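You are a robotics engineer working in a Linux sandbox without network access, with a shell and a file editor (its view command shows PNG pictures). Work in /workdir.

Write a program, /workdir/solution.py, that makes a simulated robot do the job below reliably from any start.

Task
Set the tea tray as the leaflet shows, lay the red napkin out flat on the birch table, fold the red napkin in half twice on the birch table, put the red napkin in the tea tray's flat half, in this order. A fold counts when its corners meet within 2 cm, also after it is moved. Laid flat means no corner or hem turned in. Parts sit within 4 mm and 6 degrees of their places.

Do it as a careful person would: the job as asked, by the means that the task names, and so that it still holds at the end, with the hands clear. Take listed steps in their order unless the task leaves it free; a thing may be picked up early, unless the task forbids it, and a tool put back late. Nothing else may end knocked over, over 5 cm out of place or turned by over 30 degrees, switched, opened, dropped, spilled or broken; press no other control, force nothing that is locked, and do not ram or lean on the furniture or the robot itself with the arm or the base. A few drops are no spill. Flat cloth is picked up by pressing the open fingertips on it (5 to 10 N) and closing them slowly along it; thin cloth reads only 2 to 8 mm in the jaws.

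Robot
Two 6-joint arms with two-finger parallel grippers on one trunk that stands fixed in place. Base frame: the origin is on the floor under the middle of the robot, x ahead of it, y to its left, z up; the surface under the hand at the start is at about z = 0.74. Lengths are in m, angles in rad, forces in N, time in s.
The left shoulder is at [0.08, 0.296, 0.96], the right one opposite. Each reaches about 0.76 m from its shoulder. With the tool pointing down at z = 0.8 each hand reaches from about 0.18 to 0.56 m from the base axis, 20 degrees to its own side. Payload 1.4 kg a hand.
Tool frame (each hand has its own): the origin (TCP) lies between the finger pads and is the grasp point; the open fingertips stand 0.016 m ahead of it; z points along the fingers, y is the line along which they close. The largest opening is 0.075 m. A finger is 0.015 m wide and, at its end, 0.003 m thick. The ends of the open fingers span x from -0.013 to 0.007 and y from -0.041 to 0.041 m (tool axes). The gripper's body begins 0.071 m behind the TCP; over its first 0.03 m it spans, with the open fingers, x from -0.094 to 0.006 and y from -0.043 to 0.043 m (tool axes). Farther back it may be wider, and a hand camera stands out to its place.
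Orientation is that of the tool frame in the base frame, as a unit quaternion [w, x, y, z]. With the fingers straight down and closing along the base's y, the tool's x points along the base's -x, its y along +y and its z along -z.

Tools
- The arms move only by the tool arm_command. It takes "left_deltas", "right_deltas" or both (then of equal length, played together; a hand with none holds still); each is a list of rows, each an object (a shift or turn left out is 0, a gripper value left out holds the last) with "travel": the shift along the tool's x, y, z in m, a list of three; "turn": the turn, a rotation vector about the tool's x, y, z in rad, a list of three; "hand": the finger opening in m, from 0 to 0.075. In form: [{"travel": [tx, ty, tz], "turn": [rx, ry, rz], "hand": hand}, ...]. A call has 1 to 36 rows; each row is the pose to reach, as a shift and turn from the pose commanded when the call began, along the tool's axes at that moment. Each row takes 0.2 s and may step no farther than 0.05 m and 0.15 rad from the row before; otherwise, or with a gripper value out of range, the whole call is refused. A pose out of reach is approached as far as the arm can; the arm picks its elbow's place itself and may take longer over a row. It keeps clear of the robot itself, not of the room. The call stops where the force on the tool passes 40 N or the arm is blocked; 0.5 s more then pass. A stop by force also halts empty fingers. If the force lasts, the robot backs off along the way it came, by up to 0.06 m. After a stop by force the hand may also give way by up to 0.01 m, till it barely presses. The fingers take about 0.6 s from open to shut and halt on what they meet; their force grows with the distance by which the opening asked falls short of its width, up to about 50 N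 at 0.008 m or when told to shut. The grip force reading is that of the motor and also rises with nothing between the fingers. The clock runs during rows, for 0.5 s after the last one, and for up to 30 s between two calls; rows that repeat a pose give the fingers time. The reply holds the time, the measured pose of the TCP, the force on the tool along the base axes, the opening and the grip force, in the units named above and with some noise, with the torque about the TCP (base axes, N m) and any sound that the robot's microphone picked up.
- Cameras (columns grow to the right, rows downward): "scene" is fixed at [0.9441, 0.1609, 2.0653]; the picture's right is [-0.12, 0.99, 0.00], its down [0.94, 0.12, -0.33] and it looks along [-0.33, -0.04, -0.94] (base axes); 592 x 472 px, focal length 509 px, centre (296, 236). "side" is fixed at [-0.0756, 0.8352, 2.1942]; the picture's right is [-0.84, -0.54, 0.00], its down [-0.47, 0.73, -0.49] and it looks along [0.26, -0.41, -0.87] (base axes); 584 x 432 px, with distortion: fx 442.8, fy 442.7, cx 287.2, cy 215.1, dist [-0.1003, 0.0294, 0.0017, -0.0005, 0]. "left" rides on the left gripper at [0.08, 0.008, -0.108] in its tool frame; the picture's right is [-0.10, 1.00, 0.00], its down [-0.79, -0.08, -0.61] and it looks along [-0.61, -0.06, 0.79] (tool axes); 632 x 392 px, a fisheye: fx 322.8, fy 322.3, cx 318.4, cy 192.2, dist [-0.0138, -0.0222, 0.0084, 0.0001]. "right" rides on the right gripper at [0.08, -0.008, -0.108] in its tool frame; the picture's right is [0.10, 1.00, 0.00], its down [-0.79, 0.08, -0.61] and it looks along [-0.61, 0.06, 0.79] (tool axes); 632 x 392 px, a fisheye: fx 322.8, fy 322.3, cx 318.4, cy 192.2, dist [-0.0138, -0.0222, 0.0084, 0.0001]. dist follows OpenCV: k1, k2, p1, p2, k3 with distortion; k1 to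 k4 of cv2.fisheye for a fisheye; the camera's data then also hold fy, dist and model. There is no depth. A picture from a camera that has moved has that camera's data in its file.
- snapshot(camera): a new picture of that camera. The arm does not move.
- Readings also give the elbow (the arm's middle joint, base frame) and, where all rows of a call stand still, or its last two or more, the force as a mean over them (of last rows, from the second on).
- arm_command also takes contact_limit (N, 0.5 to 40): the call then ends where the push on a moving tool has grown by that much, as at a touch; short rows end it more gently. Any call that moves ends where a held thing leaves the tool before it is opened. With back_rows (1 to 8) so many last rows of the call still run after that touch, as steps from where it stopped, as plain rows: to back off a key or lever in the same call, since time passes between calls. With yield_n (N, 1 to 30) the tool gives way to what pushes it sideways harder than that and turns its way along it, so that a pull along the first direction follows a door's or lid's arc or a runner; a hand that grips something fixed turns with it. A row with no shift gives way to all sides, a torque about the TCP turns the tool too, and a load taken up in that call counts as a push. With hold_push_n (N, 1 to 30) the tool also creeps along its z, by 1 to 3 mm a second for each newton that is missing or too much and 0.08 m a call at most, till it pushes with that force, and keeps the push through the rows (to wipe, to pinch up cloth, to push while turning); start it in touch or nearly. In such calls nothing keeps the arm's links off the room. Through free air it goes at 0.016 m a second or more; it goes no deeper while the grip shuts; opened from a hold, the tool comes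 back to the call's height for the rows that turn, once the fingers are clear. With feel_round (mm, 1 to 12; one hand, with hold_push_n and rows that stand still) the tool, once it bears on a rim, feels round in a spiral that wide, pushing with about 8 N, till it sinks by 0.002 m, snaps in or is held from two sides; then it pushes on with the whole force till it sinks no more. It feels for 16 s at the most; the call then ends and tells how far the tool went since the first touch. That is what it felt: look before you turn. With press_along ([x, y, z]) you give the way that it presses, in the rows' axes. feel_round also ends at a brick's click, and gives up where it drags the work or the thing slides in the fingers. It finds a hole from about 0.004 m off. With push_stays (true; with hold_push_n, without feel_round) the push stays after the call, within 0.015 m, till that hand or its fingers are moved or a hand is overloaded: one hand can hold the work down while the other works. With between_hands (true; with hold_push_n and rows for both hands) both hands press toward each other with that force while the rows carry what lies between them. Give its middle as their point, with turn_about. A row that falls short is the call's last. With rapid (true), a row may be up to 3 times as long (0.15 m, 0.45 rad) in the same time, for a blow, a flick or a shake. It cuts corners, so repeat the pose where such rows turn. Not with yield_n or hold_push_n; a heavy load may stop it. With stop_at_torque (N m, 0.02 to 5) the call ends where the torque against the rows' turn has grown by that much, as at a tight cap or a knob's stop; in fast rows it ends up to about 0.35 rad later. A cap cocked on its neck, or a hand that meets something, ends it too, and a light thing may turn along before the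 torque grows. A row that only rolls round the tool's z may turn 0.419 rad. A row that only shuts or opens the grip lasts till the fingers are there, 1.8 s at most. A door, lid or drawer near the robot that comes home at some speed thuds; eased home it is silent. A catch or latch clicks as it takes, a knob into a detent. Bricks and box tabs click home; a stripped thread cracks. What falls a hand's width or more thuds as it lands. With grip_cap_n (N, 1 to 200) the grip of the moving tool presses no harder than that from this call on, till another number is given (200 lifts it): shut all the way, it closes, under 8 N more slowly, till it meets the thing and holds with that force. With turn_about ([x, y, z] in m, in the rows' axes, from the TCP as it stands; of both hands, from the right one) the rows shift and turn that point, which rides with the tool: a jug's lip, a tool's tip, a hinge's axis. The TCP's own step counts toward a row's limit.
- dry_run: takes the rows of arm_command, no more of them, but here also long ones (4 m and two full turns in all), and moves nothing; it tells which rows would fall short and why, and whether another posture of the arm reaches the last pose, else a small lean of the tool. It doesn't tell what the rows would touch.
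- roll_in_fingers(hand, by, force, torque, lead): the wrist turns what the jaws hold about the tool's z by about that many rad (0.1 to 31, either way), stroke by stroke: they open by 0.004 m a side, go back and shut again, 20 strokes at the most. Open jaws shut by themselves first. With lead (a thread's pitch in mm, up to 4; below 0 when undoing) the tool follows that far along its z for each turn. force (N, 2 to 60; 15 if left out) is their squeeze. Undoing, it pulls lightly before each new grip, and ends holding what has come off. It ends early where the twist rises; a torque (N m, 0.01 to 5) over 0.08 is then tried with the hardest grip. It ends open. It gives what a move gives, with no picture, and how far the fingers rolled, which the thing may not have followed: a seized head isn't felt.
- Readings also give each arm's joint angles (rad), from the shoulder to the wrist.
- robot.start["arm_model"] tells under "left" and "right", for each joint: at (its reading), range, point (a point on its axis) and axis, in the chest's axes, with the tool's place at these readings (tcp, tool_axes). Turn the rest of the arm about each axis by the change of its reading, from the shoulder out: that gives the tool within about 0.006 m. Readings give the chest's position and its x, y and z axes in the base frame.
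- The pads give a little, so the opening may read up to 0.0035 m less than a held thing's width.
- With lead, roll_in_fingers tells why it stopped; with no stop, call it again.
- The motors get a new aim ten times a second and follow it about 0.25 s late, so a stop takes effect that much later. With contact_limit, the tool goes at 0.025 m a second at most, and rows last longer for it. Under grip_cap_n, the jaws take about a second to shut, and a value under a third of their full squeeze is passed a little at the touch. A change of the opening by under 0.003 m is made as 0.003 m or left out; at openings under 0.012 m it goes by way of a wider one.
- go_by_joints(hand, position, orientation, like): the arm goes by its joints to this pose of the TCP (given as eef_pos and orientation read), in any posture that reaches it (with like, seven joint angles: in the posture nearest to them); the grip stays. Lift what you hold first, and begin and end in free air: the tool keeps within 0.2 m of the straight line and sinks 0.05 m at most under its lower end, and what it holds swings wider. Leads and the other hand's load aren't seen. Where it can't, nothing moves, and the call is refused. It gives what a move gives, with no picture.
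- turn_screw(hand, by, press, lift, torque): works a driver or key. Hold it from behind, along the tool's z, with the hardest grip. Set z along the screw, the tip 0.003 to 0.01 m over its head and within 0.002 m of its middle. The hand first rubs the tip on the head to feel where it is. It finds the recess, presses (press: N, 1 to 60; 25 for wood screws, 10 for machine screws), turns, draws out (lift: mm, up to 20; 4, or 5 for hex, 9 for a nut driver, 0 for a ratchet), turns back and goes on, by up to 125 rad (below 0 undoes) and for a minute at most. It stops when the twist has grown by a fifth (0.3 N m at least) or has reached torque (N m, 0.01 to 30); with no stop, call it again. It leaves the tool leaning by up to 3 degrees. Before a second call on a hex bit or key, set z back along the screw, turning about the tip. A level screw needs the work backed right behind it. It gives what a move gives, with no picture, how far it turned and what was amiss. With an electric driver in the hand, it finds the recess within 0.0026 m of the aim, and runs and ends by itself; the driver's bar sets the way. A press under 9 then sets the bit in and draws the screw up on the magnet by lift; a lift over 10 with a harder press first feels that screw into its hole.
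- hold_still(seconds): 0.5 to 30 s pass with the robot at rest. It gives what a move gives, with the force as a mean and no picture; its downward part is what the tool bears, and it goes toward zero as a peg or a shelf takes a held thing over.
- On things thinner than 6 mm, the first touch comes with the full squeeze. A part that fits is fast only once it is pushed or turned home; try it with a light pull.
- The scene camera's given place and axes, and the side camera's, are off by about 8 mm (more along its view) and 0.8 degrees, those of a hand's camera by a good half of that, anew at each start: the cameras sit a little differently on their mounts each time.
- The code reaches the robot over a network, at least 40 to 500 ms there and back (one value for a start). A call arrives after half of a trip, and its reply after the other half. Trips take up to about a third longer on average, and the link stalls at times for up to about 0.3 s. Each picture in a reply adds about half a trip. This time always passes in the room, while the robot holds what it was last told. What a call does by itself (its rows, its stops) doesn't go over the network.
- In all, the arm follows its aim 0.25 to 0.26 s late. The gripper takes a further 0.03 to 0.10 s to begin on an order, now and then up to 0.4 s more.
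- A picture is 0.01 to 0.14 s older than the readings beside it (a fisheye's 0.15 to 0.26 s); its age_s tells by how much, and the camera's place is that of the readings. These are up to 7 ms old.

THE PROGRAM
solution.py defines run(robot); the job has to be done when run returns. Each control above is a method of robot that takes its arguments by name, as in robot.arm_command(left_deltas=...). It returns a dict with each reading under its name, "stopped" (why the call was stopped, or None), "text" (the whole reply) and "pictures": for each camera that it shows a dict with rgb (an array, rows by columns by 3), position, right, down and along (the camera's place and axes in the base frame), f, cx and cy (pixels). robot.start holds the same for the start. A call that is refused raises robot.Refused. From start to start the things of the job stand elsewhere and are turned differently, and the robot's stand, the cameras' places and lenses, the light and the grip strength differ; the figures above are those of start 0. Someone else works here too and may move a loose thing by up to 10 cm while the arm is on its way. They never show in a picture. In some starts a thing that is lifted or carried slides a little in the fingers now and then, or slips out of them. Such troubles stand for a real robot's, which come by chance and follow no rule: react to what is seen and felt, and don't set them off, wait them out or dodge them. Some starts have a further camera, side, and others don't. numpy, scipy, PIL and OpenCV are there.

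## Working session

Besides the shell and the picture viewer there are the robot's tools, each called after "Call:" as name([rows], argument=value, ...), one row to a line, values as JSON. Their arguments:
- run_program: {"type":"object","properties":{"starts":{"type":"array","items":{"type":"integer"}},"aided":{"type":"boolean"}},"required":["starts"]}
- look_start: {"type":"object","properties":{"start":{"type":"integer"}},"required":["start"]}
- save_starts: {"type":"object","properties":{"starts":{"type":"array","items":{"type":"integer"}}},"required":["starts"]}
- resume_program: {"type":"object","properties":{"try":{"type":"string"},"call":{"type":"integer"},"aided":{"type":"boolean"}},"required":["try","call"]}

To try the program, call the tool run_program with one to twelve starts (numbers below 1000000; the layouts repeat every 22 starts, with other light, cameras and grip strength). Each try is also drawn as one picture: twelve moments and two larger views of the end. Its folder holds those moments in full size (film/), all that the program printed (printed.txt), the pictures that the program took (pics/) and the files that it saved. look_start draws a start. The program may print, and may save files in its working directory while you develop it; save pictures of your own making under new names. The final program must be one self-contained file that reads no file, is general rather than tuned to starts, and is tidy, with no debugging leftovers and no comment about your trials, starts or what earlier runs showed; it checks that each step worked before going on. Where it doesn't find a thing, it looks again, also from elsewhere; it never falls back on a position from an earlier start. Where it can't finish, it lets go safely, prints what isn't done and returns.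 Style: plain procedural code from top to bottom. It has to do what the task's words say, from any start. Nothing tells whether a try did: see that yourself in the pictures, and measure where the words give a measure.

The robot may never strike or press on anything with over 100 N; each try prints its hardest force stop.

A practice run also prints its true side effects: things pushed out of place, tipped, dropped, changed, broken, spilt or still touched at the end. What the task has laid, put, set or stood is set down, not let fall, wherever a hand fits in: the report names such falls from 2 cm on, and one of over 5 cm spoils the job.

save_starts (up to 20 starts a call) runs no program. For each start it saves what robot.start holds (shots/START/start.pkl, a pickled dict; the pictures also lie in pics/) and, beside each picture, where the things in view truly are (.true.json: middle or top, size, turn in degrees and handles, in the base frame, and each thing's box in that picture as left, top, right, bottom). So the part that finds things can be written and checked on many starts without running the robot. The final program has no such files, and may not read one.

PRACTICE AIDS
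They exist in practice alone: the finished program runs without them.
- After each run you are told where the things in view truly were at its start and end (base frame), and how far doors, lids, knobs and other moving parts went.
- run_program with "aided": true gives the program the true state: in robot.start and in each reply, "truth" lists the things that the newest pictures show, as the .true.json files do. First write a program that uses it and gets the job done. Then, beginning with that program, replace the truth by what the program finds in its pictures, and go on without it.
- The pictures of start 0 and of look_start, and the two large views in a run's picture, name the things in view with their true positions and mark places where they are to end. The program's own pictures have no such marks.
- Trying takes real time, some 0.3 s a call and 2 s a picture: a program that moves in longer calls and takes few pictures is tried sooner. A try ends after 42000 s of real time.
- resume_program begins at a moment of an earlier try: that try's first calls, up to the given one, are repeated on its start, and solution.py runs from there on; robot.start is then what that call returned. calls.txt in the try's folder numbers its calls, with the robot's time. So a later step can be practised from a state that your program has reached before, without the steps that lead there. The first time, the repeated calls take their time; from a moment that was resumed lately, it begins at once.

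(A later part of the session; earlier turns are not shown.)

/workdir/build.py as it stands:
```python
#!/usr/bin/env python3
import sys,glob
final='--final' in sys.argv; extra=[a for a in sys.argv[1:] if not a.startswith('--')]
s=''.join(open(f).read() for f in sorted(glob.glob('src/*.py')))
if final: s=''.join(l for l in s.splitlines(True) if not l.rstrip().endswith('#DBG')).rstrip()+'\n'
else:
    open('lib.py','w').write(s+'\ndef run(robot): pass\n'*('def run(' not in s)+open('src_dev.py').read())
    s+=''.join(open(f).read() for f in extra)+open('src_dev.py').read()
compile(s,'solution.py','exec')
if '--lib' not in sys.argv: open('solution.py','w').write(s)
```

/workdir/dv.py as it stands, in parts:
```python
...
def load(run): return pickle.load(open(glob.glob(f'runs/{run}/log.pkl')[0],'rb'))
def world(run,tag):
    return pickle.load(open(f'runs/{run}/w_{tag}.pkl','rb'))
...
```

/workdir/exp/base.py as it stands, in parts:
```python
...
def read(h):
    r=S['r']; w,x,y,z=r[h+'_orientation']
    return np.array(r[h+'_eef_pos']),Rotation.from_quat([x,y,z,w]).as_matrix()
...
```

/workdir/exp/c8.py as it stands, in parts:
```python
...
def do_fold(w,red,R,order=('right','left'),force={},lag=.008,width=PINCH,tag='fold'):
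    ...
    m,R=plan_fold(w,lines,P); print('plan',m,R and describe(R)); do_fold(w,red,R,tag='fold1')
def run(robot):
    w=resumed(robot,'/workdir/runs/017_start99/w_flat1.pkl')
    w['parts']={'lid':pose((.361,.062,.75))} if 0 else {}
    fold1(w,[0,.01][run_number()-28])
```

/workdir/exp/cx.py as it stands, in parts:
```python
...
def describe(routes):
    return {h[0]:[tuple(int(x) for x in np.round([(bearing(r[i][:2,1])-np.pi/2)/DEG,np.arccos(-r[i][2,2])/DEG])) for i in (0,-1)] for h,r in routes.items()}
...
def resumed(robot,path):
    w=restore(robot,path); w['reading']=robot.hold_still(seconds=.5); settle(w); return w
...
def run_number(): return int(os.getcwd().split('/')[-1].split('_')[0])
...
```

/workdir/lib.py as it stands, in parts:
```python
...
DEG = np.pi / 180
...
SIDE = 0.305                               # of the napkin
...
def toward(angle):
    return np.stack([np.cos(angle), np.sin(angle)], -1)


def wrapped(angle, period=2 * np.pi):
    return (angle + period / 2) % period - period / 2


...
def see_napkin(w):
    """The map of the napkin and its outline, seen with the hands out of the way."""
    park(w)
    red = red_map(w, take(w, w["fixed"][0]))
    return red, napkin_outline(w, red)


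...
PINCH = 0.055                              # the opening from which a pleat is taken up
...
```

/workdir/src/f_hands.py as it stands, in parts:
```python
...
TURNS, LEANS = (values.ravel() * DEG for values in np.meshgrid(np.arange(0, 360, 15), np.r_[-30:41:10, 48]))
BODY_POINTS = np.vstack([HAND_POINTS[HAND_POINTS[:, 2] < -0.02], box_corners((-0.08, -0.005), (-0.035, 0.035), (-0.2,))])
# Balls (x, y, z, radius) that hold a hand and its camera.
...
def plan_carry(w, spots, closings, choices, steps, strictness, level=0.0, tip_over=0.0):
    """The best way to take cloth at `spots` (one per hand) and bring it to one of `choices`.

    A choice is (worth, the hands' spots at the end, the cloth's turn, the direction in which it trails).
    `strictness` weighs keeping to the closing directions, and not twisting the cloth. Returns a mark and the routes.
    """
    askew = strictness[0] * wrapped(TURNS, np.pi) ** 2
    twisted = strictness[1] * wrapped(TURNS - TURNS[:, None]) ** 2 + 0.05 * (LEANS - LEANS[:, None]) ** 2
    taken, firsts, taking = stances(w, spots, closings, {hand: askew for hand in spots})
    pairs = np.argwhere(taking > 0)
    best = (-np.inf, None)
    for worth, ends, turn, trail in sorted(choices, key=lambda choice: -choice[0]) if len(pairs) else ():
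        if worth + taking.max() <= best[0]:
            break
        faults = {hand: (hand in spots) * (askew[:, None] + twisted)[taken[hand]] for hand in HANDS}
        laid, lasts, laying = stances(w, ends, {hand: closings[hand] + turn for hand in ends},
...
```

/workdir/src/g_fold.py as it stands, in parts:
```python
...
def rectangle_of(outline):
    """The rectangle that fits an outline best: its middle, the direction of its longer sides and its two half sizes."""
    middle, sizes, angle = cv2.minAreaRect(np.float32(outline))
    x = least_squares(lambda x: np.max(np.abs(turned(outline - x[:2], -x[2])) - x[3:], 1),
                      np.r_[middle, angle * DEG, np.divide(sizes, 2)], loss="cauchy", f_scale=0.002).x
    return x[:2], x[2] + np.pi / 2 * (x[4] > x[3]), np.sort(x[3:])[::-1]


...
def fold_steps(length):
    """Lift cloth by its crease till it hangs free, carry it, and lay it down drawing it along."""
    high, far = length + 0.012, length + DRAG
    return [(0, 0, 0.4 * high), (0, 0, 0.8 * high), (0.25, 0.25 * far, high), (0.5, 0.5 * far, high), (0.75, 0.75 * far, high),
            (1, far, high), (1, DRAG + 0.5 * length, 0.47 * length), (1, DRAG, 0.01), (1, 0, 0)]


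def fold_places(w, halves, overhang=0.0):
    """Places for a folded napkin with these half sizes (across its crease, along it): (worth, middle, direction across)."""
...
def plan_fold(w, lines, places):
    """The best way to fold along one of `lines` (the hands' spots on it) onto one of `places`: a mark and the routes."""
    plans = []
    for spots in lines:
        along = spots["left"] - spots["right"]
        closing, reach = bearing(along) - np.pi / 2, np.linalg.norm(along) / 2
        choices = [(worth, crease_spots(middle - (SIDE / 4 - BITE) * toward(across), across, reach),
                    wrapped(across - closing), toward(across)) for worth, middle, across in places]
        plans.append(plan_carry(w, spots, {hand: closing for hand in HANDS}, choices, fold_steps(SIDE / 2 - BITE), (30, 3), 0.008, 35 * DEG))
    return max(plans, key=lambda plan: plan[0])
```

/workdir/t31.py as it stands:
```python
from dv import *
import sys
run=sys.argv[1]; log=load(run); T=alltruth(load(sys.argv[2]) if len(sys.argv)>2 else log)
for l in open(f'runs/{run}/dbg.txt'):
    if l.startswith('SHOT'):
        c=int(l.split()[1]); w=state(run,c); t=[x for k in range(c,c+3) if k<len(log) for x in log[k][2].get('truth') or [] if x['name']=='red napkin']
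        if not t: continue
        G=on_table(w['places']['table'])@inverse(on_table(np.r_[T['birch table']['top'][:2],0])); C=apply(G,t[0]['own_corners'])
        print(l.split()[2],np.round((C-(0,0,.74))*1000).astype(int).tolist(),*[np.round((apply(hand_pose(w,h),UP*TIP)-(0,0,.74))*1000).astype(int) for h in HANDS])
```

Call:
resume_program(try="runs/017_start99", call=108, aided=true)

```text
start 99: the program ran to its end; ended at 306 s after 45 calls; force stops 0; side effects: none; picture: runs/028_start99/film.png
truly, at the start (base frame, m): wooden tea tray middle [0.612, 0.294, 0.751], turned -97.0 degrees; tea cup middle [0.397, 0.529, 0.784], turned -122.0 degrees; mint tea tin middle [0.415, 0.234, 0.778], turned -90.0 degrees; sugar pot middle [0.365, 0.141, 0.768], turned -120.0 degrees; tea infuser middle [0.385, 0.414, 0.775], turned -2.0 degrees; cup lid middle [0.425, 0.322, 0.763], turned 83.0 degrees; sugar pot lid middle [0.361, 0.062, 0.753], turned 37.0 degrees; red napkin middle [0.515, -0.267, 0.757], its own corners [[0.525, -0.186, 0.763], [0.566, -0.271, 0.741], [0.558, -0.402, 0.741], [0.401, -0.204, 0.741]], 37% lying open; birch table top [0.73, 0.12, 0.74], turned -90.0 degrees; tea tray's flat half top [0.603, 0.218, 0.745], turned -97.0 degrees; drying board middle [0.415, 0.29, 0.744], turned -90.0 degrees
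truly, at the end (base frame, m): wooden tea tray middle [0.612, 0.294, 0.751], turned -97.0 degrees; tea cup middle [0.397, 0.529, 0.784], turned -122.0 degrees; mint tea tin middle [0.415, 0.234, 0.778], turned -90.0 degrees; sugar pot middle [0.365, 0.141, 0.768], turned -120.0 degrees; tea infuser middle [0.385, 0.414, 0.775], turned -2.0 degrees; cup lid middle [0.425, 0.322, 0.763], turned 83.0 degrees; sugar pot lid middle [0.361, 0.062, 0.753], turned 37.0 degrees; red napkin middle [0.497, -0.109, 0.741], its own corners [[0.671, -0.087, 0.741], [0.406, -0.245, 0.751], [0.404, -0.241, 0.741], [0.67, -0.092, 0.741]], 52% lying open; birch table top [0.73, 0.12, 0.74], turned -90.0 degrees; tea tray's flat half top [0.603, 0.218, 0.745], turned -97.0 degrees; moisture meter middle [0.35, -0.667, 0.91], turned 90.0 degrees; copper watering jug middle [0.138, -0.731, 0.962], turned -70.0 degrees; soaking bowl middle [-0.07, -0.68, 0.928], turned 90.0 degrees; drying board middle [0.415, 0.29, 0.744], turned -90.0 degrees
```

Call:
resume_program(try="runs/017_start99", call=108, aided=true)

```text
start 99: the program ran to its end; ended at 309 s after 46 calls; force stops 0; side effects: none; picture: runs/029_start99/film.png
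truly, at the start (base frame, m): wooden tea tray middle [0.612, 0.294, 0.751], turned -97.0 degrees; tea cup middle [0.397, 0.529, 0.784], turned -122.0 degrees; mint tea tin middle [0.415, 0.234, 0.778], turned -90.0 degrees; sugar pot middle [0.365, 0.141, 0.768], turned -120.0 degrees; tea infuser middle [0.385, 0.414, 0.775], turned -2.0 degrees; cup lid middle [0.425, 0.322, 0.763], turned 83.0 degrees; sugar pot lid middle [0.361, 0.062, 0.753], turned 37.0 degrees; red napkin middle [0.515, -0.267, 0.757], its own corners [[0.525, -0.186, 0.763], [0.566, -0.271, 0.741], [0.558, -0.402, 0.741], [0.401, -0.204, 0.741]], 37% lying open; birch table top [0.73, 0.12, 0.74], turned -90.0 degrees; tea tray's flat half top [0.603, 0.218, 0.745], turned -97.0 degrees; drying board middle [0.415, 0.29, 0.744], turned -90.0 degrees
truly, at the end (base frame, m): wooden tea tray middle [0.612, 0.294, 0.751], turned -97.0 degrees; tea cup middle [0.397, 0.529, 0.784], turned -122.0 degrees; mint tea tin middle [0.415, 0.234, 0.778], turned -90.0 degrees; sugar pot middle [0.365, 0.141, 0.768], turned -120.0 degrees; tea infuser middle [0.385, 0.414, 0.775], turned -2.0 degrees; cup lid middle [0.425, 0.322, 0.763], turned 83.0 degrees; sugar pot lid middle [0.361, 0.062, 0.753], turned 37.0 degrees; red napkin middle [0.506, -0.09, 0.742], its own corners [[0.674, -0.039, 0.743], [0.428, -0.227, 0.751], [0.416, -0.232, 0.741], [0.65, -0.065, 0.741]], 52% lying open; birch table top [0.73, 0.12, 0.74], turned -90.0 degrees; tea tray's flat half top [0.603, 0.218, 0.745], turned -97.0 degrees; moisture meter middle [0.35, -0.667, 0.91], turned 90.0 degrees; copper watering jug middle [0.138, -0.731, 0.962], turned -70.0 degrees; drying board middle [0.415, 0.29, 0.744],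 turned -90.0 degrees; soaking bowl middle [-0.07, -0.68, 0.928], turned 90.0 degrees
```

```bash
cd /workdir && for r in 028 029; do grep -v "look\|SHOT" runs/${r}_start99/dbg.txt | cut -c1-200; python3 t31.py ${r}_start99 017_start99; done; python3 cs.py 028,029 all scene 6 0.7
```

```text
[ 0.5226 -0.1528] 105.31386892159924 [0.1566 0.1544]
plan 1.7175138320166108 {'l': [(-75, 20), (-132, 39)], 'r': [(-255, 0), (30, 35)]}
  cloth shift {'left': (array([-4.,  6.]), 1.0), 'right': (array([ 2., -2.]), 0.99)}
  pinch right 0.0019 [ 1.  -1.3 -1. ]
   moved [[2, -10, 0], [-16, -18, 0], [26, -6, 0], [4, -14, 0]]
  pinch left 0.0022 [ 0.7 -2.4 -6.7]
   moved [[-23, -9, 0], [-15, -14, 0], [25, -4, 0], [23, -1, 0]]
   moved [[-33, -13, 0], [-32, -15, 0], [34, 6, 0], [42, 6, 0]]
  taut [(283, 280), (297, 284)]
{'10': 308, '20': 308, '21': 10, '30': 5, '31': 305, '32': 304}
CHECKPOINT fold1 call 45 t 304.9
pinchr [[634, 32, 1], [694, -269, 10], [451, -338, 1], [333, -59, 2]] [484 -16  24] [ 562 -290   -1]
pinchl [[609, 33, 1], [695, -265, 10], [450, -336, 1], [352, -46, 2]] [484 -22  -4] [ 562 -290   -1]
up [[599, 30, 1], [678, -266, 10], [459, -327, 1], [371, -38, 2]] [487 -25  50] [ 558 -287   48]
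hang [[707, -149, 38], [445, -301, 13], [429, -283, 12], [696, -144, 19]] [ 675 -145  150] [ 428 -287  145]
laid [[674, -94, 1], [404, -247, 11], [403, -243, 1], [673, -97, 1]] [590  15   5] [ 342 -125    6]
fold1 [[674, -93, 1], [406, -247, 11], [405, -243, 1], [673, -97, 1]] [224 466 244] [ 217 -460  243]
[ 0.5226 -0.1528] 105.31386892159924 [0.1566 0.1544]
plan 1.6695365884002042 {'l': [(-75, 30), (-132, 39)], 'r': [(-255, 0), (30, 35)]}
  cloth shift {'left': (array([-0.,  2.]), 1.0), 'right': (array([-4., -4.]), 1.0)}
  pinch right 0.0019 [ 0.5 -1.2 -0.6]
   moved [[2, -10, 0], [-17, -18, 0], [24, -5, 0], [3, -13, 0]]
  pinch left 0.0022 [ 5.3 -7.3 -3.3]
   moved [[-35, -8, 0], [-17, -10, 0], [22, -1, 0], [41, 8, 0]]
   moved [[-47, -4, 0], [-32, -3, 0], [45, 10, 0], [41, 6, 0]]
  taut [(283, 278), (297, 281)]
{'10': 309, '20': 322, '21': 16, '30': 35, '31': 275, '32': 287}
CHECKPOINT fold1 call 46 t 307.5
pinchr [[634, 32, 1], [693, -269, 10], [449, -337, 1], [332, -58, 2]] [493 -18  28] [ 561 -291   -1]
pinchl [[597, 35, 1], [693, -261, 10], [447, -333, 1], [370, -36, 2]] [498 -30   1] [ 561 -291   -1]
up [[585, 37, 1], [678, -254, 10], [470, -322, 1], [370, -38, 2]] [489 -20  48] [ 563 -283   48]
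hang [[710, -147, 41], [452, -297, 16], [427, -283, 11], [692, -150, 3]] [ 673 -145  140] [ 430 -286  145]
laid [[675, -75, 1], [415, -240, 12], [401, -244, 1], [646, -102, 1]] [591  10   9] [ 344 -124    6]
fold1 [[677, -45, 3], [429, -229, 11], [417, -234, 1], [653, -70, 1]] [225 465 248] [ 217 -459  243]
```

View /workdir/v/a.png

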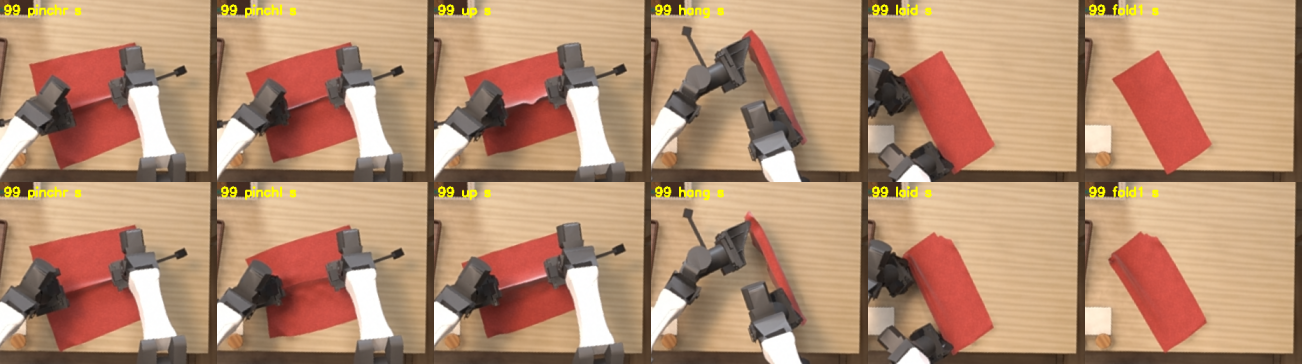

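```bash
cd /workdir
tail -2 runs/028_start99/calls.txt | cut -c1-100; python3 cs.py 028,029 pinchr,pinchl,up,hang,laid left 5 0.85
```

```text
152 305.2 s snapshot
153 305.6 s snapshot
```

View /workdir/v/a.png

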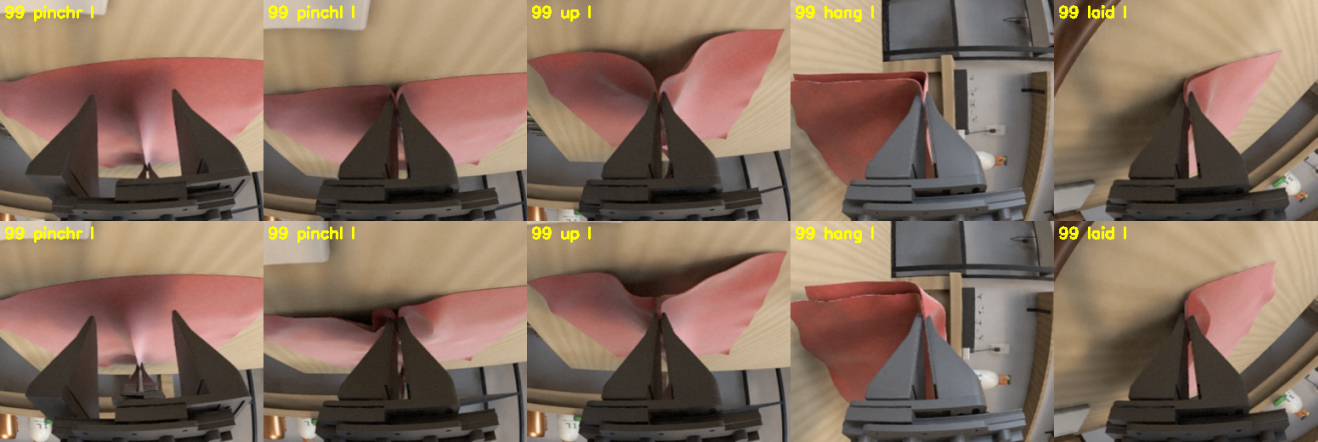

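```bash
cd /workdir
sed -i 's/high, far = length + 0.012, length + DRAG/high, far = length + 0.035, length + DRAG + 0.02/; s/(1, far, high), (1, DRAG + 0.5 \* length/(1, far, high), (1, DRAG + length, length), (1, DRAG + 0.5 * length/' src/g_fold.py && sed -i 's/^def run(robot)/def run8(robot)/' exp/c8.py && cat > exp/c9.py <<'E'
def fold2(w,order,iH,fH,iC=.012,width=PINCH):
    red,o=see_napkin(w); mid,ang,hv=rectangle_of(o); ang=wrapped(ang,np.pi); n=toward(ang+np.pi/2); print(mid,ang/DEG,hv)
    spots={'left':mid+(hv[1]-iC)*n,'right':mid-(hv[1]-iH)*n}
    m,R=plan_fold(w,[spots],fold_places(w,(SIDE/4,SIDE/4))); print('plan',m,R and describe(R))
    do_fold(w,red,R,order,{'right':fH},0,width,'fold2')
def run(robot):
    w=resumed(robot,'/workdir/runs/028_start99/w_fold1.pkl')
    V=[(('left','right'),.015,7),(('left','right'),.004,7),(('right','left'),.004,7),(('right','left'),.015,22)][run_number()-30]; print('VAR',V); fold2(w,*V)
E
./build.py exp/cx.py exp/c8.py exp/c9.py && python3 - <<'E'
from dv import *
exec(open('exp/cx.py').read())
w=world('028_start99','fold1')
mid=np.array([.497,-.109]); n=toward(120*DEG)
spots={'left':mid+.064*n,'right':mid-.07*n}
m,R=plan_fold(w,[spots],fold_places(w,(SIDE/4,SIDE/4))); print('plan',m,R and describe(R),R and [R[h][-1][:3,3] for h in R])
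E
```

```text
plan 0.8537836385023799 {'l': [(-60, 40), (-90, 51)], 'r': [(-240, 20), (90, 40)]} [array([ 0.3629, -0.1503,  0.7617]), array([ 0.3625, -0.2881,  0.7623])]
```

```bash
cd /workdir && python3 - <<'E'
s=open('src/f_hands.py').read()
s=s.replace("askew = strictness[0] * wrapped(TURNS, np.pi) ** 2\n","askew = strictness[0] * wrapped(TURNS, np.pi) ** 2 + SLIDING\n")
s=s.replace("BODY_POINTS =","SLIDING = 2 * np.maximum(np.abs(LEANS) - 12 * DEG, 0) ** 2       # the fault of fingers that slide as they press\nBODY_POINTS =",1)
open('src/f_hands.py','w').write(s)
E
./build.py exp/cx.py exp/c8.py exp/c9.py && python3 - <<'E'
from dv import *
exec(open('exp/cx.py').read())
w=world('028_start99','fold1')
mid=np.array([.497,-.109]); n=toward(120*DEG)
spots={'left':mid+.064*n,'right':mid-.07*n}
m,R=plan_fold(w,[spots],fold_places(w,(SIDE/4,SIDE/4))); print('plan',m,R and describe(R),R and [R[h][-1][:3,3] for h in R])
E
```

```text
plan 0.6528107985919246 {'l': [(-60, 30), (-90, 45)], 'r': [(-240, 30), (90, 45)]} [array([ 0.3626, -0.1533,  0.7622]), array([ 0.3626, -0.2911,  0.7622])]
```

Call:
resume_program(try="runs/028_start99", call=153, aided=true)

```text
start 99: the program ran to its end; ended at 385 s after 42 calls; force stops 0; side effects: none; picture: runs/030_start99/film.png
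truly, at the start (base frame, m): wooden tea tray middle [0.612, 0.294, 0.751], turned -97.0 degrees; tea cup middle [0.397, 0.529, 0.784], turned -122.0 degrees; mint tea tin middle [0.415, 0.234, 0.778], turned -90.0 degrees; sugar pot middle [0.365, 0.141, 0.768], turned -120.0 degrees; tea infuser middle [0.385, 0.414, 0.775], turned -2.0 degrees; cup lid middle [0.425, 0.322, 0.763], turned 83.0 degrees; sugar pot lid middle [0.361, 0.062, 0.753], turned 37.0 degrees; red napkin middle [0.515, -0.267, 0.757], its own corners [[0.525, -0.186, 0.763], [0.566, -0.271, 0.741], [0.558, -0.402, 0.741], [0.401, -0.204, 0.741]], 37% lying open; birch table top [0.73, 0.12, 0.74], turned -90.0 degrees; tea tray's flat half top [0.603, 0.218, 0.745], turned -97.0 degrees; drying board middle [0.415, 0.29, 0.744], turned -90.0 degrees
truly, at the end (base frame, m): wooden tea tray middle [0.612, 0.294, 0.751], turned -97.0 degrees; tea cup middle [0.397, 0.529, 0.784], turned -122.0 degrees; mint tea tin middle [0.415, 0.234, 0.778], turned -90.0 degrees; sugar pot middle [0.365, 0.141, 0.768], turned -120.0 degrees; tea infuser middle [0.385, 0.414, 0.775], turned -2.0 degrees; cup lid middle [0.425, 0.322, 0.763], turned 83.0 degrees; sugar pot lid middle [0.361, 0.062, 0.753], turned 37.0 degrees; red napkin middle [0.448, -0.204, 0.748], its own corners [[0.519, -0.295, 0.741], [0.438, -0.289, 0.741], [0.491, -0.22, 0.742], [0.559, -0.175, 0.741]], 30% lying open; birch table top [0.73, 0.12, 0.74], turned -90.0 degrees; tea tray's flat half top [0.603, 0.218, 0.745], turned -97.0 degrees; moisture meter middle [0.35, -0.667, 0.91], turned 90.0 degrees; copper watering jug middle [0.138, -0.731, 0.962], turned -70.0 degrees; drying board middle [0.415, 0.29, 0.744],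 turned -90.0 degrees; soaking bowl middle [-0.07, -0.68, 0.928], turned 90.0 degrees
```

```bash
cd /workdir && for r in 030; do grep -v "look\|SHOT" runs/${r}_start99/dbg.txt | cut -c1-200; python3 t31.py ${r}_start99 017_start99; done; python3 cs.py 030 all scene,right 6 0.7
```

```text
VAR (('left', 'right'), 0.015, 7)
[ 0.4959 -0.1088] 29.628806963787355 [0.1572 0.076 ]
plan 0.7203612086358017 {'l': [(-60, 30), (-90, 45)], 'r': [(-240, 30), (90, 45)]}
  cloth shift {'left': (array([-4., -0.]), 1.0), 'right': (array([ 2., -4.]), 0.99)}
  pinch left 0.0027 [ 5.9 -8.6 -2.2]
   moved [[-8, 9, 0], [-5, 9, 0], [-4, 8, 0], [-7, 10, 0]]
  pinch right 0.0019 [-2.1  4.1 -2.2]
   moved [[-17, -14, 1], [23, 7, 0], [3, 6, 2], [-8, 5, 0]]
   moved [[-35, -27, 0], [42, 20, 0], [21, 20, 2], [-28, -9, 0]]
{'10': 81, '20': 80, '21': 87, '30': 126, '31': 166, '32': 81}
CHECKPOINT fold2 call 42 t 383.6
pinchl [[666, -83, 1], [402, -238, 11], [401, -235, 1], [666, -87, 1]] [470 -68   2] [ 525 -160   31]
pinchr [[656, -106, 2], [430, -240, 11], [408, -237, 3], [665, -92, 1]] [469 -68   2] [ 523 -156    2]
up [[638, -119, 1], [449, -226, 11], [426, -223, 3], [644, -106, 1]] [465 -57  57] [ 523 -157   61]
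hang [[607, -313, 42], [557, -302, 39], [557, -223, 1], [630, -196, 1]] [ 570 -164  161] [ 571 -275  173]
laid [[519, -298, 1], [438, -291, 1], [493, -223, 2], [558, -179, 1]] [ 374 -164    8] [ 388 -281   10]
fold2 [[519, -298, 1], [438, -291, 1], [492, -223, 2], [560, -179, 1]] [219 461 246] [ 219 -461  243]
```

View /workdir/v/a.png

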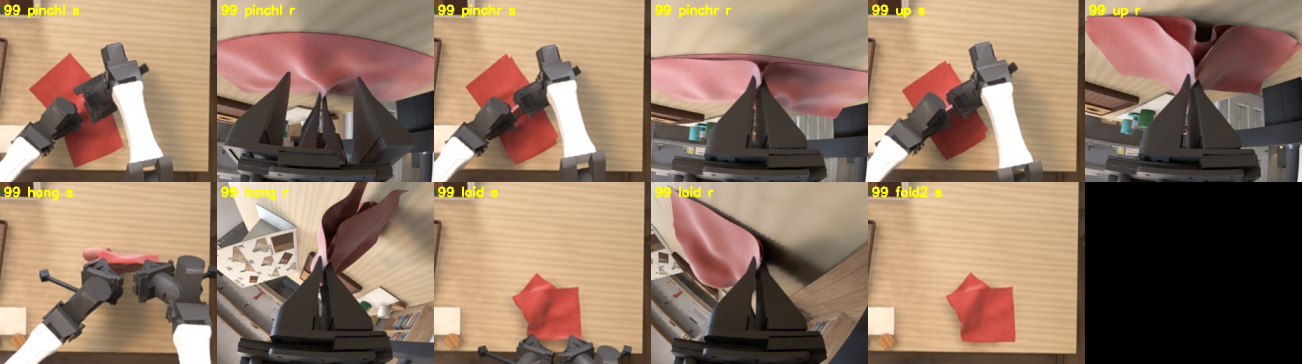

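Call:
resume_program(try="runs/028_start99", call=153, aided=true)

```text
start 99: the program ran to its end; ended at 376 s after 42 calls; force stops 0; side effects: none; picture: runs/031_start99/film.png
truly, at the start (base frame, m): wooden tea tray middle [0.612, 0.294, 0.751], turned -97.0 degrees; tea cup middle [0.397, 0.529, 0.784], turned -122.0 degrees; mint tea tin middle [0.415, 0.234, 0.778], turned -90.0 degrees; sugar pot middle [0.365, 0.141, 0.768], turned -120.0 degrees; tea infuser middle [0.385, 0.414, 0.775], turned -2.0 degrees; cup lid middle [0.425, 0.322, 0.763], turned 83.0 degrees; sugar pot lid middle [0.361, 0.062, 0.753], turned 37.0 degrees; red napkin middle [0.515, -0.267, 0.757], its own corners [[0.525, -0.186, 0.763], [0.566, -0.271, 0.741], [0.558, -0.402, 0.741], [0.401, -0.204, 0.741]], 37% lying open; birch table top [0.73, 0.12, 0.74], turned -90.0 degrees; tea tray's flat half top [0.603, 0.218, 0.745], turned -97.0 degrees; drying board middle [0.415, 0.29, 0.744], turned -90.0 degrees
truly, at the end (base frame, m): wooden tea tray middle [0.612, 0.294, 0.751], turned -97.0 degrees; tea cup middle [0.397, 0.529, 0.784], turned -122.0 degrees; mint tea tin middle [0.415, 0.234, 0.778], turned -90.0 degrees; sugar pot middle [0.365, 0.141, 0.768], turned -120.0 degrees; tea infuser middle [0.385, 0.414, 0.775], turned -2.0 degrees; cup lid middle [0.425, 0.322, 0.763], turned 83.0 degrees; sugar pot lid middle [0.361, 0.062, 0.753], turned 37.0 degrees; red napkin middle [0.441, -0.221, 0.743], its own corners [[0.52, -0.294, 0.746], [0.488, -0.271, 0.74], [0.513, -0.283, 0.741], [0.52, -0.29, 0.741]], 27% lying open; birch table top [0.73, 0.12, 0.74], turned -90.0 degrees; tea tray's flat half top [0.603, 0.218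, 0.745], turned -97.0 degrees; moisture meter middle [0.35, -0.667, 0.91], turned 90.0 degrees; copper watering jug middle [0.138, -0.731, 0.962], turned -70.0 degrees; drying board middle [0.415, 0.29, 0.744], turned -90.0 degrees; soaking bowl middle [-0.07, -0.68, 0.928], turned 90.0 degrees
```

Call:
resume_program(try="runs/028_start99", call=153, aided=true)

```text
start 99: the program ran to its end; ended at 380 s after 43 calls; force stops 0; side effects: none; picture: runs/032_start99/film.png
truly, at the start (base frame, m): wooden tea tray middle [0.612, 0.294, 0.751], turned -97.0 degrees; tea cup middle [0.397, 0.529, 0.784], turned -122.0 degrees; mint tea tin middle [0.415, 0.234, 0.778], turned -90.0 degrees; sugar pot middle [0.365, 0.141, 0.768], turned -120.0 degrees; tea infuser middle [0.385, 0.414, 0.775], turned -2.0 degrees; cup lid middle [0.425, 0.322, 0.763], turned 83.0 degrees; sugar pot lid middle [0.361, 0.062, 0.753], turned 37.0 degrees; red napkin middle [0.515, -0.267, 0.757], its own corners [[0.525, -0.186, 0.763], [0.566, -0.271, 0.741], [0.558, -0.402, 0.741], [0.401, -0.204, 0.741]], 37% lying open; birch table top [0.73, 0.12, 0.74], turned -90.0 degrees; tea tray's flat half top [0.603, 0.218, 0.745], turned -97.0 degrees; drying board middle [0.415, 0.29, 0.744], turned -90.0 degrees
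truly, at the end (base frame, m): wooden tea tray middle [0.612, 0.294, 0.751], turned -97.0 degrees; tea cup middle [0.397, 0.529, 0.784], turned -122.0 degrees; mint tea tin middle [0.415, 0.234, 0.778], turned -90.0 degrees; sugar pot middle [0.365, 0.141, 0.768], turned -120.0 degrees; tea infuser middle [0.385, 0.414, 0.775], turned -2.0 degrees; cup lid middle [0.425, 0.322, 0.763], turned 83.0 degrees; sugar pot lid middle [0.361, 0.062, 0.753], turned 37.0 degrees; red napkin middle [0.444, -0.211, 0.743], its own corners [[0.526, -0.282, 0.744], [0.491, -0.256, 0.74], [0.515, -0.272, 0.741], [0.526, -0.281, 0.741]], 26% lying open; birch table top [0.73, 0.12, 0.74], turned -90.0 degrees; tea tray's flat half top [0.603, 0.218, 0.745], turned -97.0 degrees; moisture meter middle [0.35, -0.667, 0.91], turned 90.0 degrees; copper watering jug middle [0.138, -0.731, 0.962], turned -70.0 degrees; drying board middle [0.415, 0.29, 0.744], turned -90.0 degrees; soaking bowl middle [-0.07, -0.68, 0.928], turned 90.0 degrees
```

Call:
resume_program(try="runs/028_start99", call=153, aided=true)

```text
start 99: the program ran to its end; ended at 379 s after 43 calls; force stops 0; side effects: none; picture: runs/033_start99/film.png
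truly, at the start (base frame, m): wooden tea tray middle [0.612, 0.294, 0.751], turned -97.0 degrees; tea cup middle [0.397, 0.529, 0.784], turned -122.0 degrees; mint tea tin middle [0.415, 0.234, 0.778], turned -90.0 degrees; sugar pot middle [0.365, 0.141, 0.768], turned -120.0 degrees; tea infuser middle [0.385, 0.414, 0.775], turned -2.0 degrees; cup lid middle [0.425, 0.322, 0.763], turned 83.0 degrees; sugar pot lid middle [0.361, 0.062, 0.753], turned 37.0 degrees; red napkin middle [0.515, -0.267, 0.757], its own corners [[0.525, -0.186, 0.763], [0.566, -0.271, 0.741], [0.558, -0.402, 0.741], [0.401, -0.204, 0.741]], 37% lying open; birch table top [0.73, 0.12, 0.74], turned -90.0 degrees; tea tray's flat half top [0.603, 0.218, 0.745], turned -97.0 degrees; drying board middle [0.415, 0.29, 0.744], turned -90.0 degrees
truly, at the end (base frame, m): wooden tea tray middle [0.612, 0.294, 0.751], turned -97.0 degrees; tea cup middle [0.397, 0.529, 0.784], turned -122.0 degrees; mint tea tin middle [0.415, 0.234, 0.778], turned -90.0 degrees; sugar pot middle [0.365, 0.141, 0.768], turned -120.0 degrees; tea infuser middle [0.385, 0.414, 0.775], turned -2.0 degrees; cup lid middle [0.425, 0.322, 0.763], turned 83.0 degrees; sugar pot lid middle [0.361, 0.062, 0.753], turned 37.0 degrees; red napkin middle [0.447, -0.215, 0.744], its own corners [[0.527, -0.284, 0.745], [0.5, -0.26, 0.74], [0.525, -0.274, 0.741], [0.532, -0.275, 0.741]], 26% lying open; birch table top [0.73, 0.12, 0.74], turned -90.0 degrees; tea tray's flat half top [0.603, 0.218, 0.745], turned -97.0 degrees; moisture meter middle [0.35, -0.667, 0.91], turned 90.0 degrees; copper watering jug middle [0.138, -0.731, 0.962], turned -70.0 degrees; drying board middle [0.415, 0.29, 0.744], turned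 -90.0 degrees; soaking bowl middle [-0.07, -0.68, 0.928], turned 90.0 degrees
```

```bash
cd /workdir
for r in 031 032 033; do grep "VAR\|pinch \|moved\|!!\|^{" runs/${r}_start99/dbg.txt | cut -c1-200; done; python3 cs.py 031,032,033 pinchr,up,hang,fold2 scene,right 7 0.6
```

```text
VAR (('left', 'right'), 0.004, 7)
  pinch left 0.0024 [ 6.5 -9.  -2.3]
   moved [[-4, 7, 0], [-5, 12, 0], [-4, 11, 0], [-4, 8, 0]]
  pinch right 0.0032 [-2.5  3.7 -1.7]
   moved [[-12, -21, 0], [21, 8, 0], [20, 6, 0], [-12, -19, 0]]
   moved [[-35, -35, 0], [40, 18, 0], [39, 17, 0], [-35, -33, 0]]
  !! 36 363.2 ["right hand out of reach, approached as far as the arm can: row 1 (row 1: the arm can't take that pose from this posture; short by 0.0 m and 0.07 rad)"]
{'10': 39, '20': 13, '21': 27, '30': 6, '31': 37, '32': 9}
VAR (('right', 'left'), 0.004, 7)
  pinch right 0.007 [-2.3  2.4 -2. ]
   moved [[-11, -26, 0], [32, -1, 0], [31, -2, 0], [-11, -23, 0]]
  pinch left 0.0024 [ 7.3 -8.1 -1.7]
   moved [[-15, -15, 0], [22, 8, 0], [22, 7, 0], [-14, -12, 0]]
   moved [[-39, -28, 0], [40, 22, 0], [40, 20, 0], [-39, -25, 0]]
{'10': 43, '20': 15, '21': 28, '30': 3, '31': 43, '32': 14}
VAR (('right', 'left'), 0.015, 22)
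  pinch right 0.0035 [-3.9  6.7 -4.5]
   moved [[-15, -25, 0], [29, 4, 0], [27, 2, 0], [-15, -23, 0]]
  pinch left 0.0027 [ 7.7 -7.7 -1.9]
   moved [[-18, -16, 0], [18, 14, 0], [18, 12, 0], [-19, -13, 0]]
   moved [[-41, -24, 0], [29, 28, 0], [29, 25, 0], [-39, -18, 0]]
{'10': 36, '20': 10, '21': 28, '30': 11, '31': 35, '32': 7}
```

View /workdir/v/a.png

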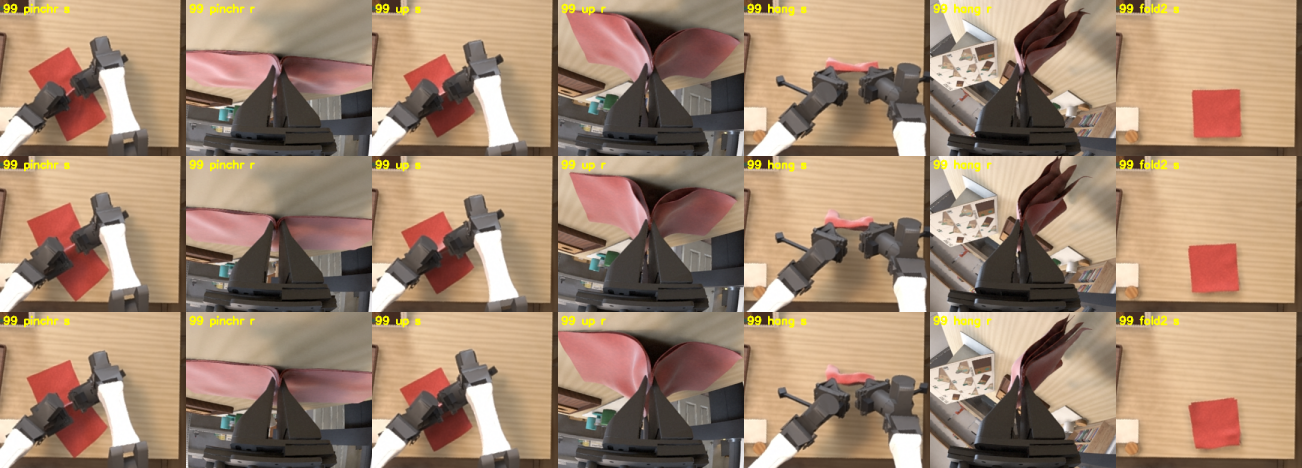

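```bash
cd /workdir
for r in runs/01[5-7]*; do echo $r $(grep SHOT $r/dbg.txt | awk '{o=$7; if(o>0.8) print $0}' | sed 's/.*open \([0-9.]*\).* z \(\[[^]]*\]\).*/\1\2/' | tr -d ' ' | tail -6 | tr '\n' ' '); done; python3 - <<'E'
import json,glob,numpy as np
for s in range(22):
    for f in sorted(glob.glob(f'shots/{s}/pics/*.true.json')):
        d=json.load(open(f)); t=[t for t in (d if isinstance(d,list) else d['things']) if t['name']=='red napkin']
        if t: print(s,np.round((np.array(t[0]['own_corners'])[:,2]-.74)*1000).astype(int),end='; '); break
E
```

```text
runs/015_start53 0.83[1.9.1.1.] 0.83[1.9.1.1.]
runs/015_start9
runs/016_start31
runs/016_start53
runs/016_start75 0.92[1.6.1.1.] 0.83[1.6.3.1.]
runs/016_start9
runs/017_start11 0.9[1.9.1.1.] 0.85[1.9.1.1.]
runs/017_start121 0.98[1.9.1.1.] 0.98[1.9.1.1.] 1.0[1.9.1.1.] 1.0[1.9.1.1.] 1.0[1.9.1.1.] 1.0[1.9.1.1.]
runs/017_start33 0.87[1.8.1.1.]
runs/017_start55 0.84[1.8.1.1.]
runs/017_start77 0.87[1.9.1.1.]
runs/017_start99 0.95[1.10.1.-5.] 0.81[1.10.1.-6.] 0.9[1.10.1.1.] 0.94[1.10.1.1.] 0.97[1.10.1.1.] 1.0[1.10.1.-2.]
0 [25  1 10  1]; 1 [21  1 21  1]; 2 [9 1 1 1]; 3 [25  1  1  1]; 4 [16  1  1  1]; 5 [7 0 1 1]; 6 [14  1 26  1]; 7 [ 9  1 38  1]; 8 [19  0  1  1]; 9 [24  1  1  1]; 10 [17  1  1  1]; 11 [23  1  1  1]; 12 [26  1  1  1]; 13 [12  1 21  1]; 14 [24  1 23  1]; 15 [21  1  1  1]; 16 [13  1 28  1]; 17 [14  1 24  1]; 18 [15  1 30  1]; 19 [10  0 27  1]; 20 [13  1  3  1]; 21 [11  1  1  1]; 
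```

```bash
cd /workdir && cat > exp/c10.py <<'E'
def run(robot):
    global fold_steps,TIP_OVER
    w=resumed(robot,'/workdir/runs/028_start99/w_fold1.pkl')
    slope,deep,tip,force,inset=V=[(3,.035,35,15,.006),(5,.025,35,15,.006),(3,.035,55,15,.006)][run_number()-34]; print('VAR',V)
    TIP_OVER=tip*DEG
    def fold_steps(L):
        high=L+.035; near=L-deep; far=near+slope*(deep+.008)+.01
        return [(0,0,.4*high),(0,0,.8*high),(.25,.25*far,high),(.5,.5*far,high),(.75,.75*far,high),(1,far,high),(1,far-.01,L+.008),(1,near,near),(1,.01,.01),(1,0,0)]
    fold2(w,('left','right'),inset,force)
E
sed -i 's/0.008, 35 \* DEG))/0.008, TIP_OVER))/; s/^DRAG = /TIP_OVER = 35 * DEG\nDRAG = /' src/g_fold.py; sed -i 's/^def run(robot)/def run9(robot)/' exp/c9.py; ./build.py exp/cx.py exp/c8.py exp/c9.py exp/c10.py
```

```text
(no output)
```

Call:
resume_program(try="runs/028_start99", call=153, aided=true)

```text
start 99: the program ran to its end; ended at 386 s after 42 calls; force stops 0; side effects: none; picture: runs/034_start99/film.png
truly, at the start (base frame, m): wooden tea tray middle [0.612, 0.294, 0.751], turned -97.0 degrees; tea cup middle [0.397, 0.529, 0.784], turned -122.0 degrees; mint tea tin middle [0.415, 0.234, 0.778], turned -90.0 degrees; sugar pot middle [0.365, 0.141, 0.768], turned -120.0 degrees; tea infuser middle [0.385, 0.414, 0.775], turned -2.0 degrees; cup lid middle [0.425, 0.322, 0.763], turned 83.0 degrees; sugar pot lid middle [0.361, 0.062, 0.753], turned 37.0 degrees; red napkin middle [0.515, -0.267, 0.757], its own corners [[0.525, -0.186, 0.763], [0.566, -0.271, 0.741], [0.558, -0.402, 0.741], [0.401, -0.204, 0.741]], 37% lying open; birch table top [0.73, 0.12, 0.74], turned -90.0 degrees; tea tray's flat half top [0.603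, 0.218, 0.745], turned -97.0 degrees; drying board middle [0.415, 0.29, 0.744], turned -90.0 degrees
truly, at the end (base frame, m): wooden tea tray middle [0.612, 0.294, 0.751], turned -97.0 degrees; tea cup middle [0.397, 0.529, 0.784], turned -122.0 degrees; mint tea tin middle [0.415, 0.234, 0.778], turned -90.0 degrees; sugar pot middle [0.365, 0.141, 0.768], turned -120.0 degrees; tea infuser middle [0.385, 0.414, 0.775], turned -2.0 degrees; cup lid middle [0.425, 0.322, 0.763], turned 83.0 degrees; sugar pot lid middle [0.361, 0.062, 0.753], turned 37.0 degrees; red napkin middle [0.421, -0.245, 0.744], its own corners [[0.5, -0.312, 0.744], [0.46, -0.299, 0.74], [0.494, -0.308, 0.741], [0.508, -0.307, 0.741]], 26% lying open; birch table top [0.73, 0.12, 0.74], turned -90.0 degrees; tea tray's flat half top [0.603, 0.218, 0.745], turned -97.0 degrees; moisture meter middle [0.35, -0.667, 0.91], turned 90.0 degrees; copper watering jug middle [0.138, -0.731, 0.962], turned -70.0 degrees; drying board middle [0.415, 0.29, 0.744], turned -90.0 degrees; soaking bowl middle [-0.07, -0.68, 0.928], turned 90.0 degrees
```

Call:
resume_program(try="runs/028_start99", call=153, aided=true)

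```text
start 99: the program ran to its end; ended at 383 s after 43 calls; force stops 0; side effects: none; picture: runs/035_start99/film.png
truly, at the start (base frame, m): wooden tea tray middle [0.612, 0.294, 0.751], turned -97.0 degrees; tea cup middle [0.397, 0.529, 0.784], turned -122.0 degrees; mint tea tin middle [0.415, 0.234, 0.778], turned -90.0 degrees; sugar pot middle [0.365, 0.141, 0.768], turned -120.0 degrees; tea infuser middle [0.385, 0.414, 0.775], turned -2.0 degrees; cup lid middle [0.425, 0.322, 0.763], turned 83.0 degrees; sugar pot lid middle [0.361, 0.062, 0.753], turned 37.0 degrees; red napkin middle [0.515, -0.267, 0.757], its own corners [[0.525, -0.186, 0.763], [0.566, -0.271, 0.741], [0.558, -0.402, 0.741], [0.401, -0.204, 0.741]], 37% lying open; birch table top [0.73, 0.12, 0.74], turned -90.0 degrees; tea tray's flat half top [0.603, 0.218, 0.745], turned -97.0 degrees; drying board middle [0.415, 0.29, 0.744], turned -90.0 degrees
truly, at the end (base frame, m): wooden tea tray middle [0.612, 0.294, 0.751], turned -97.0 degrees; tea cup middle [0.397, 0.529, 0.784], turned -122.0 degrees; mint tea tin middle [0.415, 0.234, 0.778], turned -90.0 degrees; sugar pot middle [0.365, 0.141, 0.768], turned -120.0 degrees; tea infuser middle [0.385, 0.414, 0.775], turned -2.0 degrees; cup lid middle [0.425, 0.322, 0.763], turned 83.0 degrees; sugar pot lid middle [0.361, 0.062, 0.753], turned 37.0 degrees; red napkin middle [0.435, -0.225, 0.743], its own corners [[0.505, -0.305, 0.744], [0.495, -0.301, 0.741], [0.503, -0.289, 0.742], [0.508, -0.301, 0.741]], 27% lying open; birch table top [0.73, 0.12, 0.74], turned -90.0 degrees; tea tray's flat half top [0.603, 0.218, 0.745], turned -97.0 degrees; moisture meter middle [0.35, -0.667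, 0.91], turned 90.0 degrees; copper watering jug middle [0.138, -0.731, 0.962], turned -70.0 degrees; drying board middle [0.415, 0.29, 0.744], turned -90.0 degrees; soaking bowl middle [-0.07, -0.68, 0.928], turned 90.0 degrees
```

Call:
resume_program(try="runs/028_start99", call=153, aided=true)

```text
start 99: the program ran to its end; ended at 382 s after 42 calls; force stops 0; side effects: none; picture: runs/036_start99/film.png
truly, at the start (base frame, m): wooden tea tray middle [0.612, 0.294, 0.751], turned -97.0 degrees; tea cup middle [0.397, 0.529, 0.784], turned -122.0 degrees; mint tea tin middle [0.415, 0.234, 0.778], turned -90.0 degrees; sugar pot middle [0.365, 0.141, 0.768], turned -120.0 degrees; tea infuser middle [0.385, 0.414, 0.775], turned -2.0 degrees; cup lid middle [0.425, 0.322, 0.763], turned 83.0 degrees; sugar pot lid middle [0.361, 0.062, 0.753], turned 37.0 degrees; red napkin middle [0.515, -0.267, 0.757], its own corners [[0.525, -0.186, 0.763], [0.566, -0.271, 0.741], [0.558, -0.402, 0.741], [0.401, -0.204, 0.741]], 37% lying open; birch table top [0.73, 0.12, 0.74], turned -90.0 degrees; tea tray's flat half top [0.603, 0.218, 0.745], turned -97.0 degrees; drying board middle [0.415, 0.29, 0.744], turned -90.0 degrees
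truly, at the end (base frame, m): wooden tea tray middle [0.612, 0.294, 0.751], turned -97.0 degrees; tea cup middle [0.397, 0.529, 0.784], turned -122.0 degrees; mint tea tin middle [0.415, 0.234, 0.778], turned -90.0 degrees; sugar pot middle [0.365, 0.141, 0.768], turned -120.0 degrees; tea infuser middle [0.385, 0.414, 0.775], turned -2.0 degrees; cup lid middle [0.425, 0.322, 0.763], turned 83.0 degrees; sugar pot lid middle [0.361, 0.062, 0.753], turned 37.0 degrees; red napkin middle [0.472, -0.099, 0.744], its own corners [[0.568, -0.142, 0.75], [0.529, -0.125, 0.741], [0.562, -0.125, 0.743], [0.573, -0.119, 0.742]], 27% lying open; birch table top [0.73, 0.12, 0.74], turned -90.0 degrees; tea tray's flat half top [0.603, 0.218, 0.745], turned -97.0 degrees; moisture meter middle [0.35, -0.667, 0.91], turned 90.0 degrees; copper watering jug middle [0.138, -0.731, 0.962], turned -70.0 degrees; drying board middle [0.415, 0.29, 0.744], turned -90.0 degrees; soaking bowl middle [-0.07, -0.68, 0.928], turned 90.0 degrees
```

```bash
cd /workdir && for r in 034 035 036; do grep "VAR\|plan\|pinch \|!!\|^{\|Error" runs/${r}_start99/dbg.txt | cut -c1-200; python3 t31.py ${r}_start99 017_start99 | tail -3; done; python3 cs.py 034,035,036 hang,laid,fold2 scene,right 5 0.8
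```

```text
VAR (3, 0.035, 35, 15, 0.006)
plan 0.7137788984520262 {'l': [(-60, 30), (-90, 45)], 'r': [(-240, 30), (90, 45)]}
  pinch left 0.003 [ 6.  -8.7 -2.2]
  pinch right 0.0086 [-2.8  6.1 -3.4]
{'10': 42, '20': 7, '21': 35, '30': 9, '31': 48, '32': 14}
hang [[638, -320, 59], [577, -300, 45], [596, -289, 33], [634, -302, 34]] [ 601 -160  162] [ 606 -277  169]
laid [[503, -305, 6], [472, -286, 0], [503, -296, 1], [517, -295, 1]] [ 364 -161    6] [ 392 -282   13]
fold2 [[500, -315, 4], [460, -302, 0], [494, -311, 1], [508, -310, 1]] [214 463 246] [ 221 -460  244]
VAR (5, 0.025, 35, 15, 0.006)
plan 0.7137788984520262 {'l': [(-60, 30), (-90, 45)], 'r': [(-240, 30), (90, 45)]}
  pinch left 0.003 [ 6.1 -8.1 -1.7]
  !! 19 348.2 ['stopped in row 13 (right hand): the held thing left the tool; the commanded pose is now the measured one']
  pinch right 0.0084 [-2.1  6.3 -0.7]
{'10': 11, '20': 16, '21': 14, '30': 5, '31': 13, '32': 13}
hang [[667, -286, 36], [641, -290, 39], [654, -275, 32], [661, -285, 29]] [ 652 -161  175] [ 653 -280  175]
laid [[505, -309, 3], [495, -304, 1], [503, -292, 2], [508, -304, 1]] [ 369 -160   11] [ 373 -282   11]
fold2 [[505, -308, 4], [495, -304, 1], [503, -292, 2], [508, -304, 1]] [214 462 248] [ 220 -460  245]
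VAR (3, 0.035, 55, 15, 0.006)
plan 0.24431101465987687 {'l': [(-60, 30), (-100, 53)], 'r': [(-240, 30), (-230, 53)]}
  pinch left 0.0024 [ 6.2 -9.1 -2.2]
  pinch right 0.0089 [-4.1  6.5 -3.5]
  !! 37 371.0 ['right hand out of reach, approached as far as the arm can: row 5 (row 5: joint 6 at its end (1 is at the shoulder); short by 0.011 m and 0.017 rad)']
{'10': 43, '20': 19, '21': 33, '30': 24, '31': 44, '32': 12}
hang [[698, -132, 41], [650, -129, 33], [662, -118, 25], [678, -114, 16]] [623  -2 162] [ 651 -110  162]
laid [[568, -150, 8], [528, -131, 1], [561, -133, 2], [573, -129, 1]] [393 -64  10] [ 444 -170   12]
fold2 [[570, -146, 10], [531, -129, 1], [564, -129, 3], [575, -123, 2]] [213 463 246] [ 221 -459  246]
```

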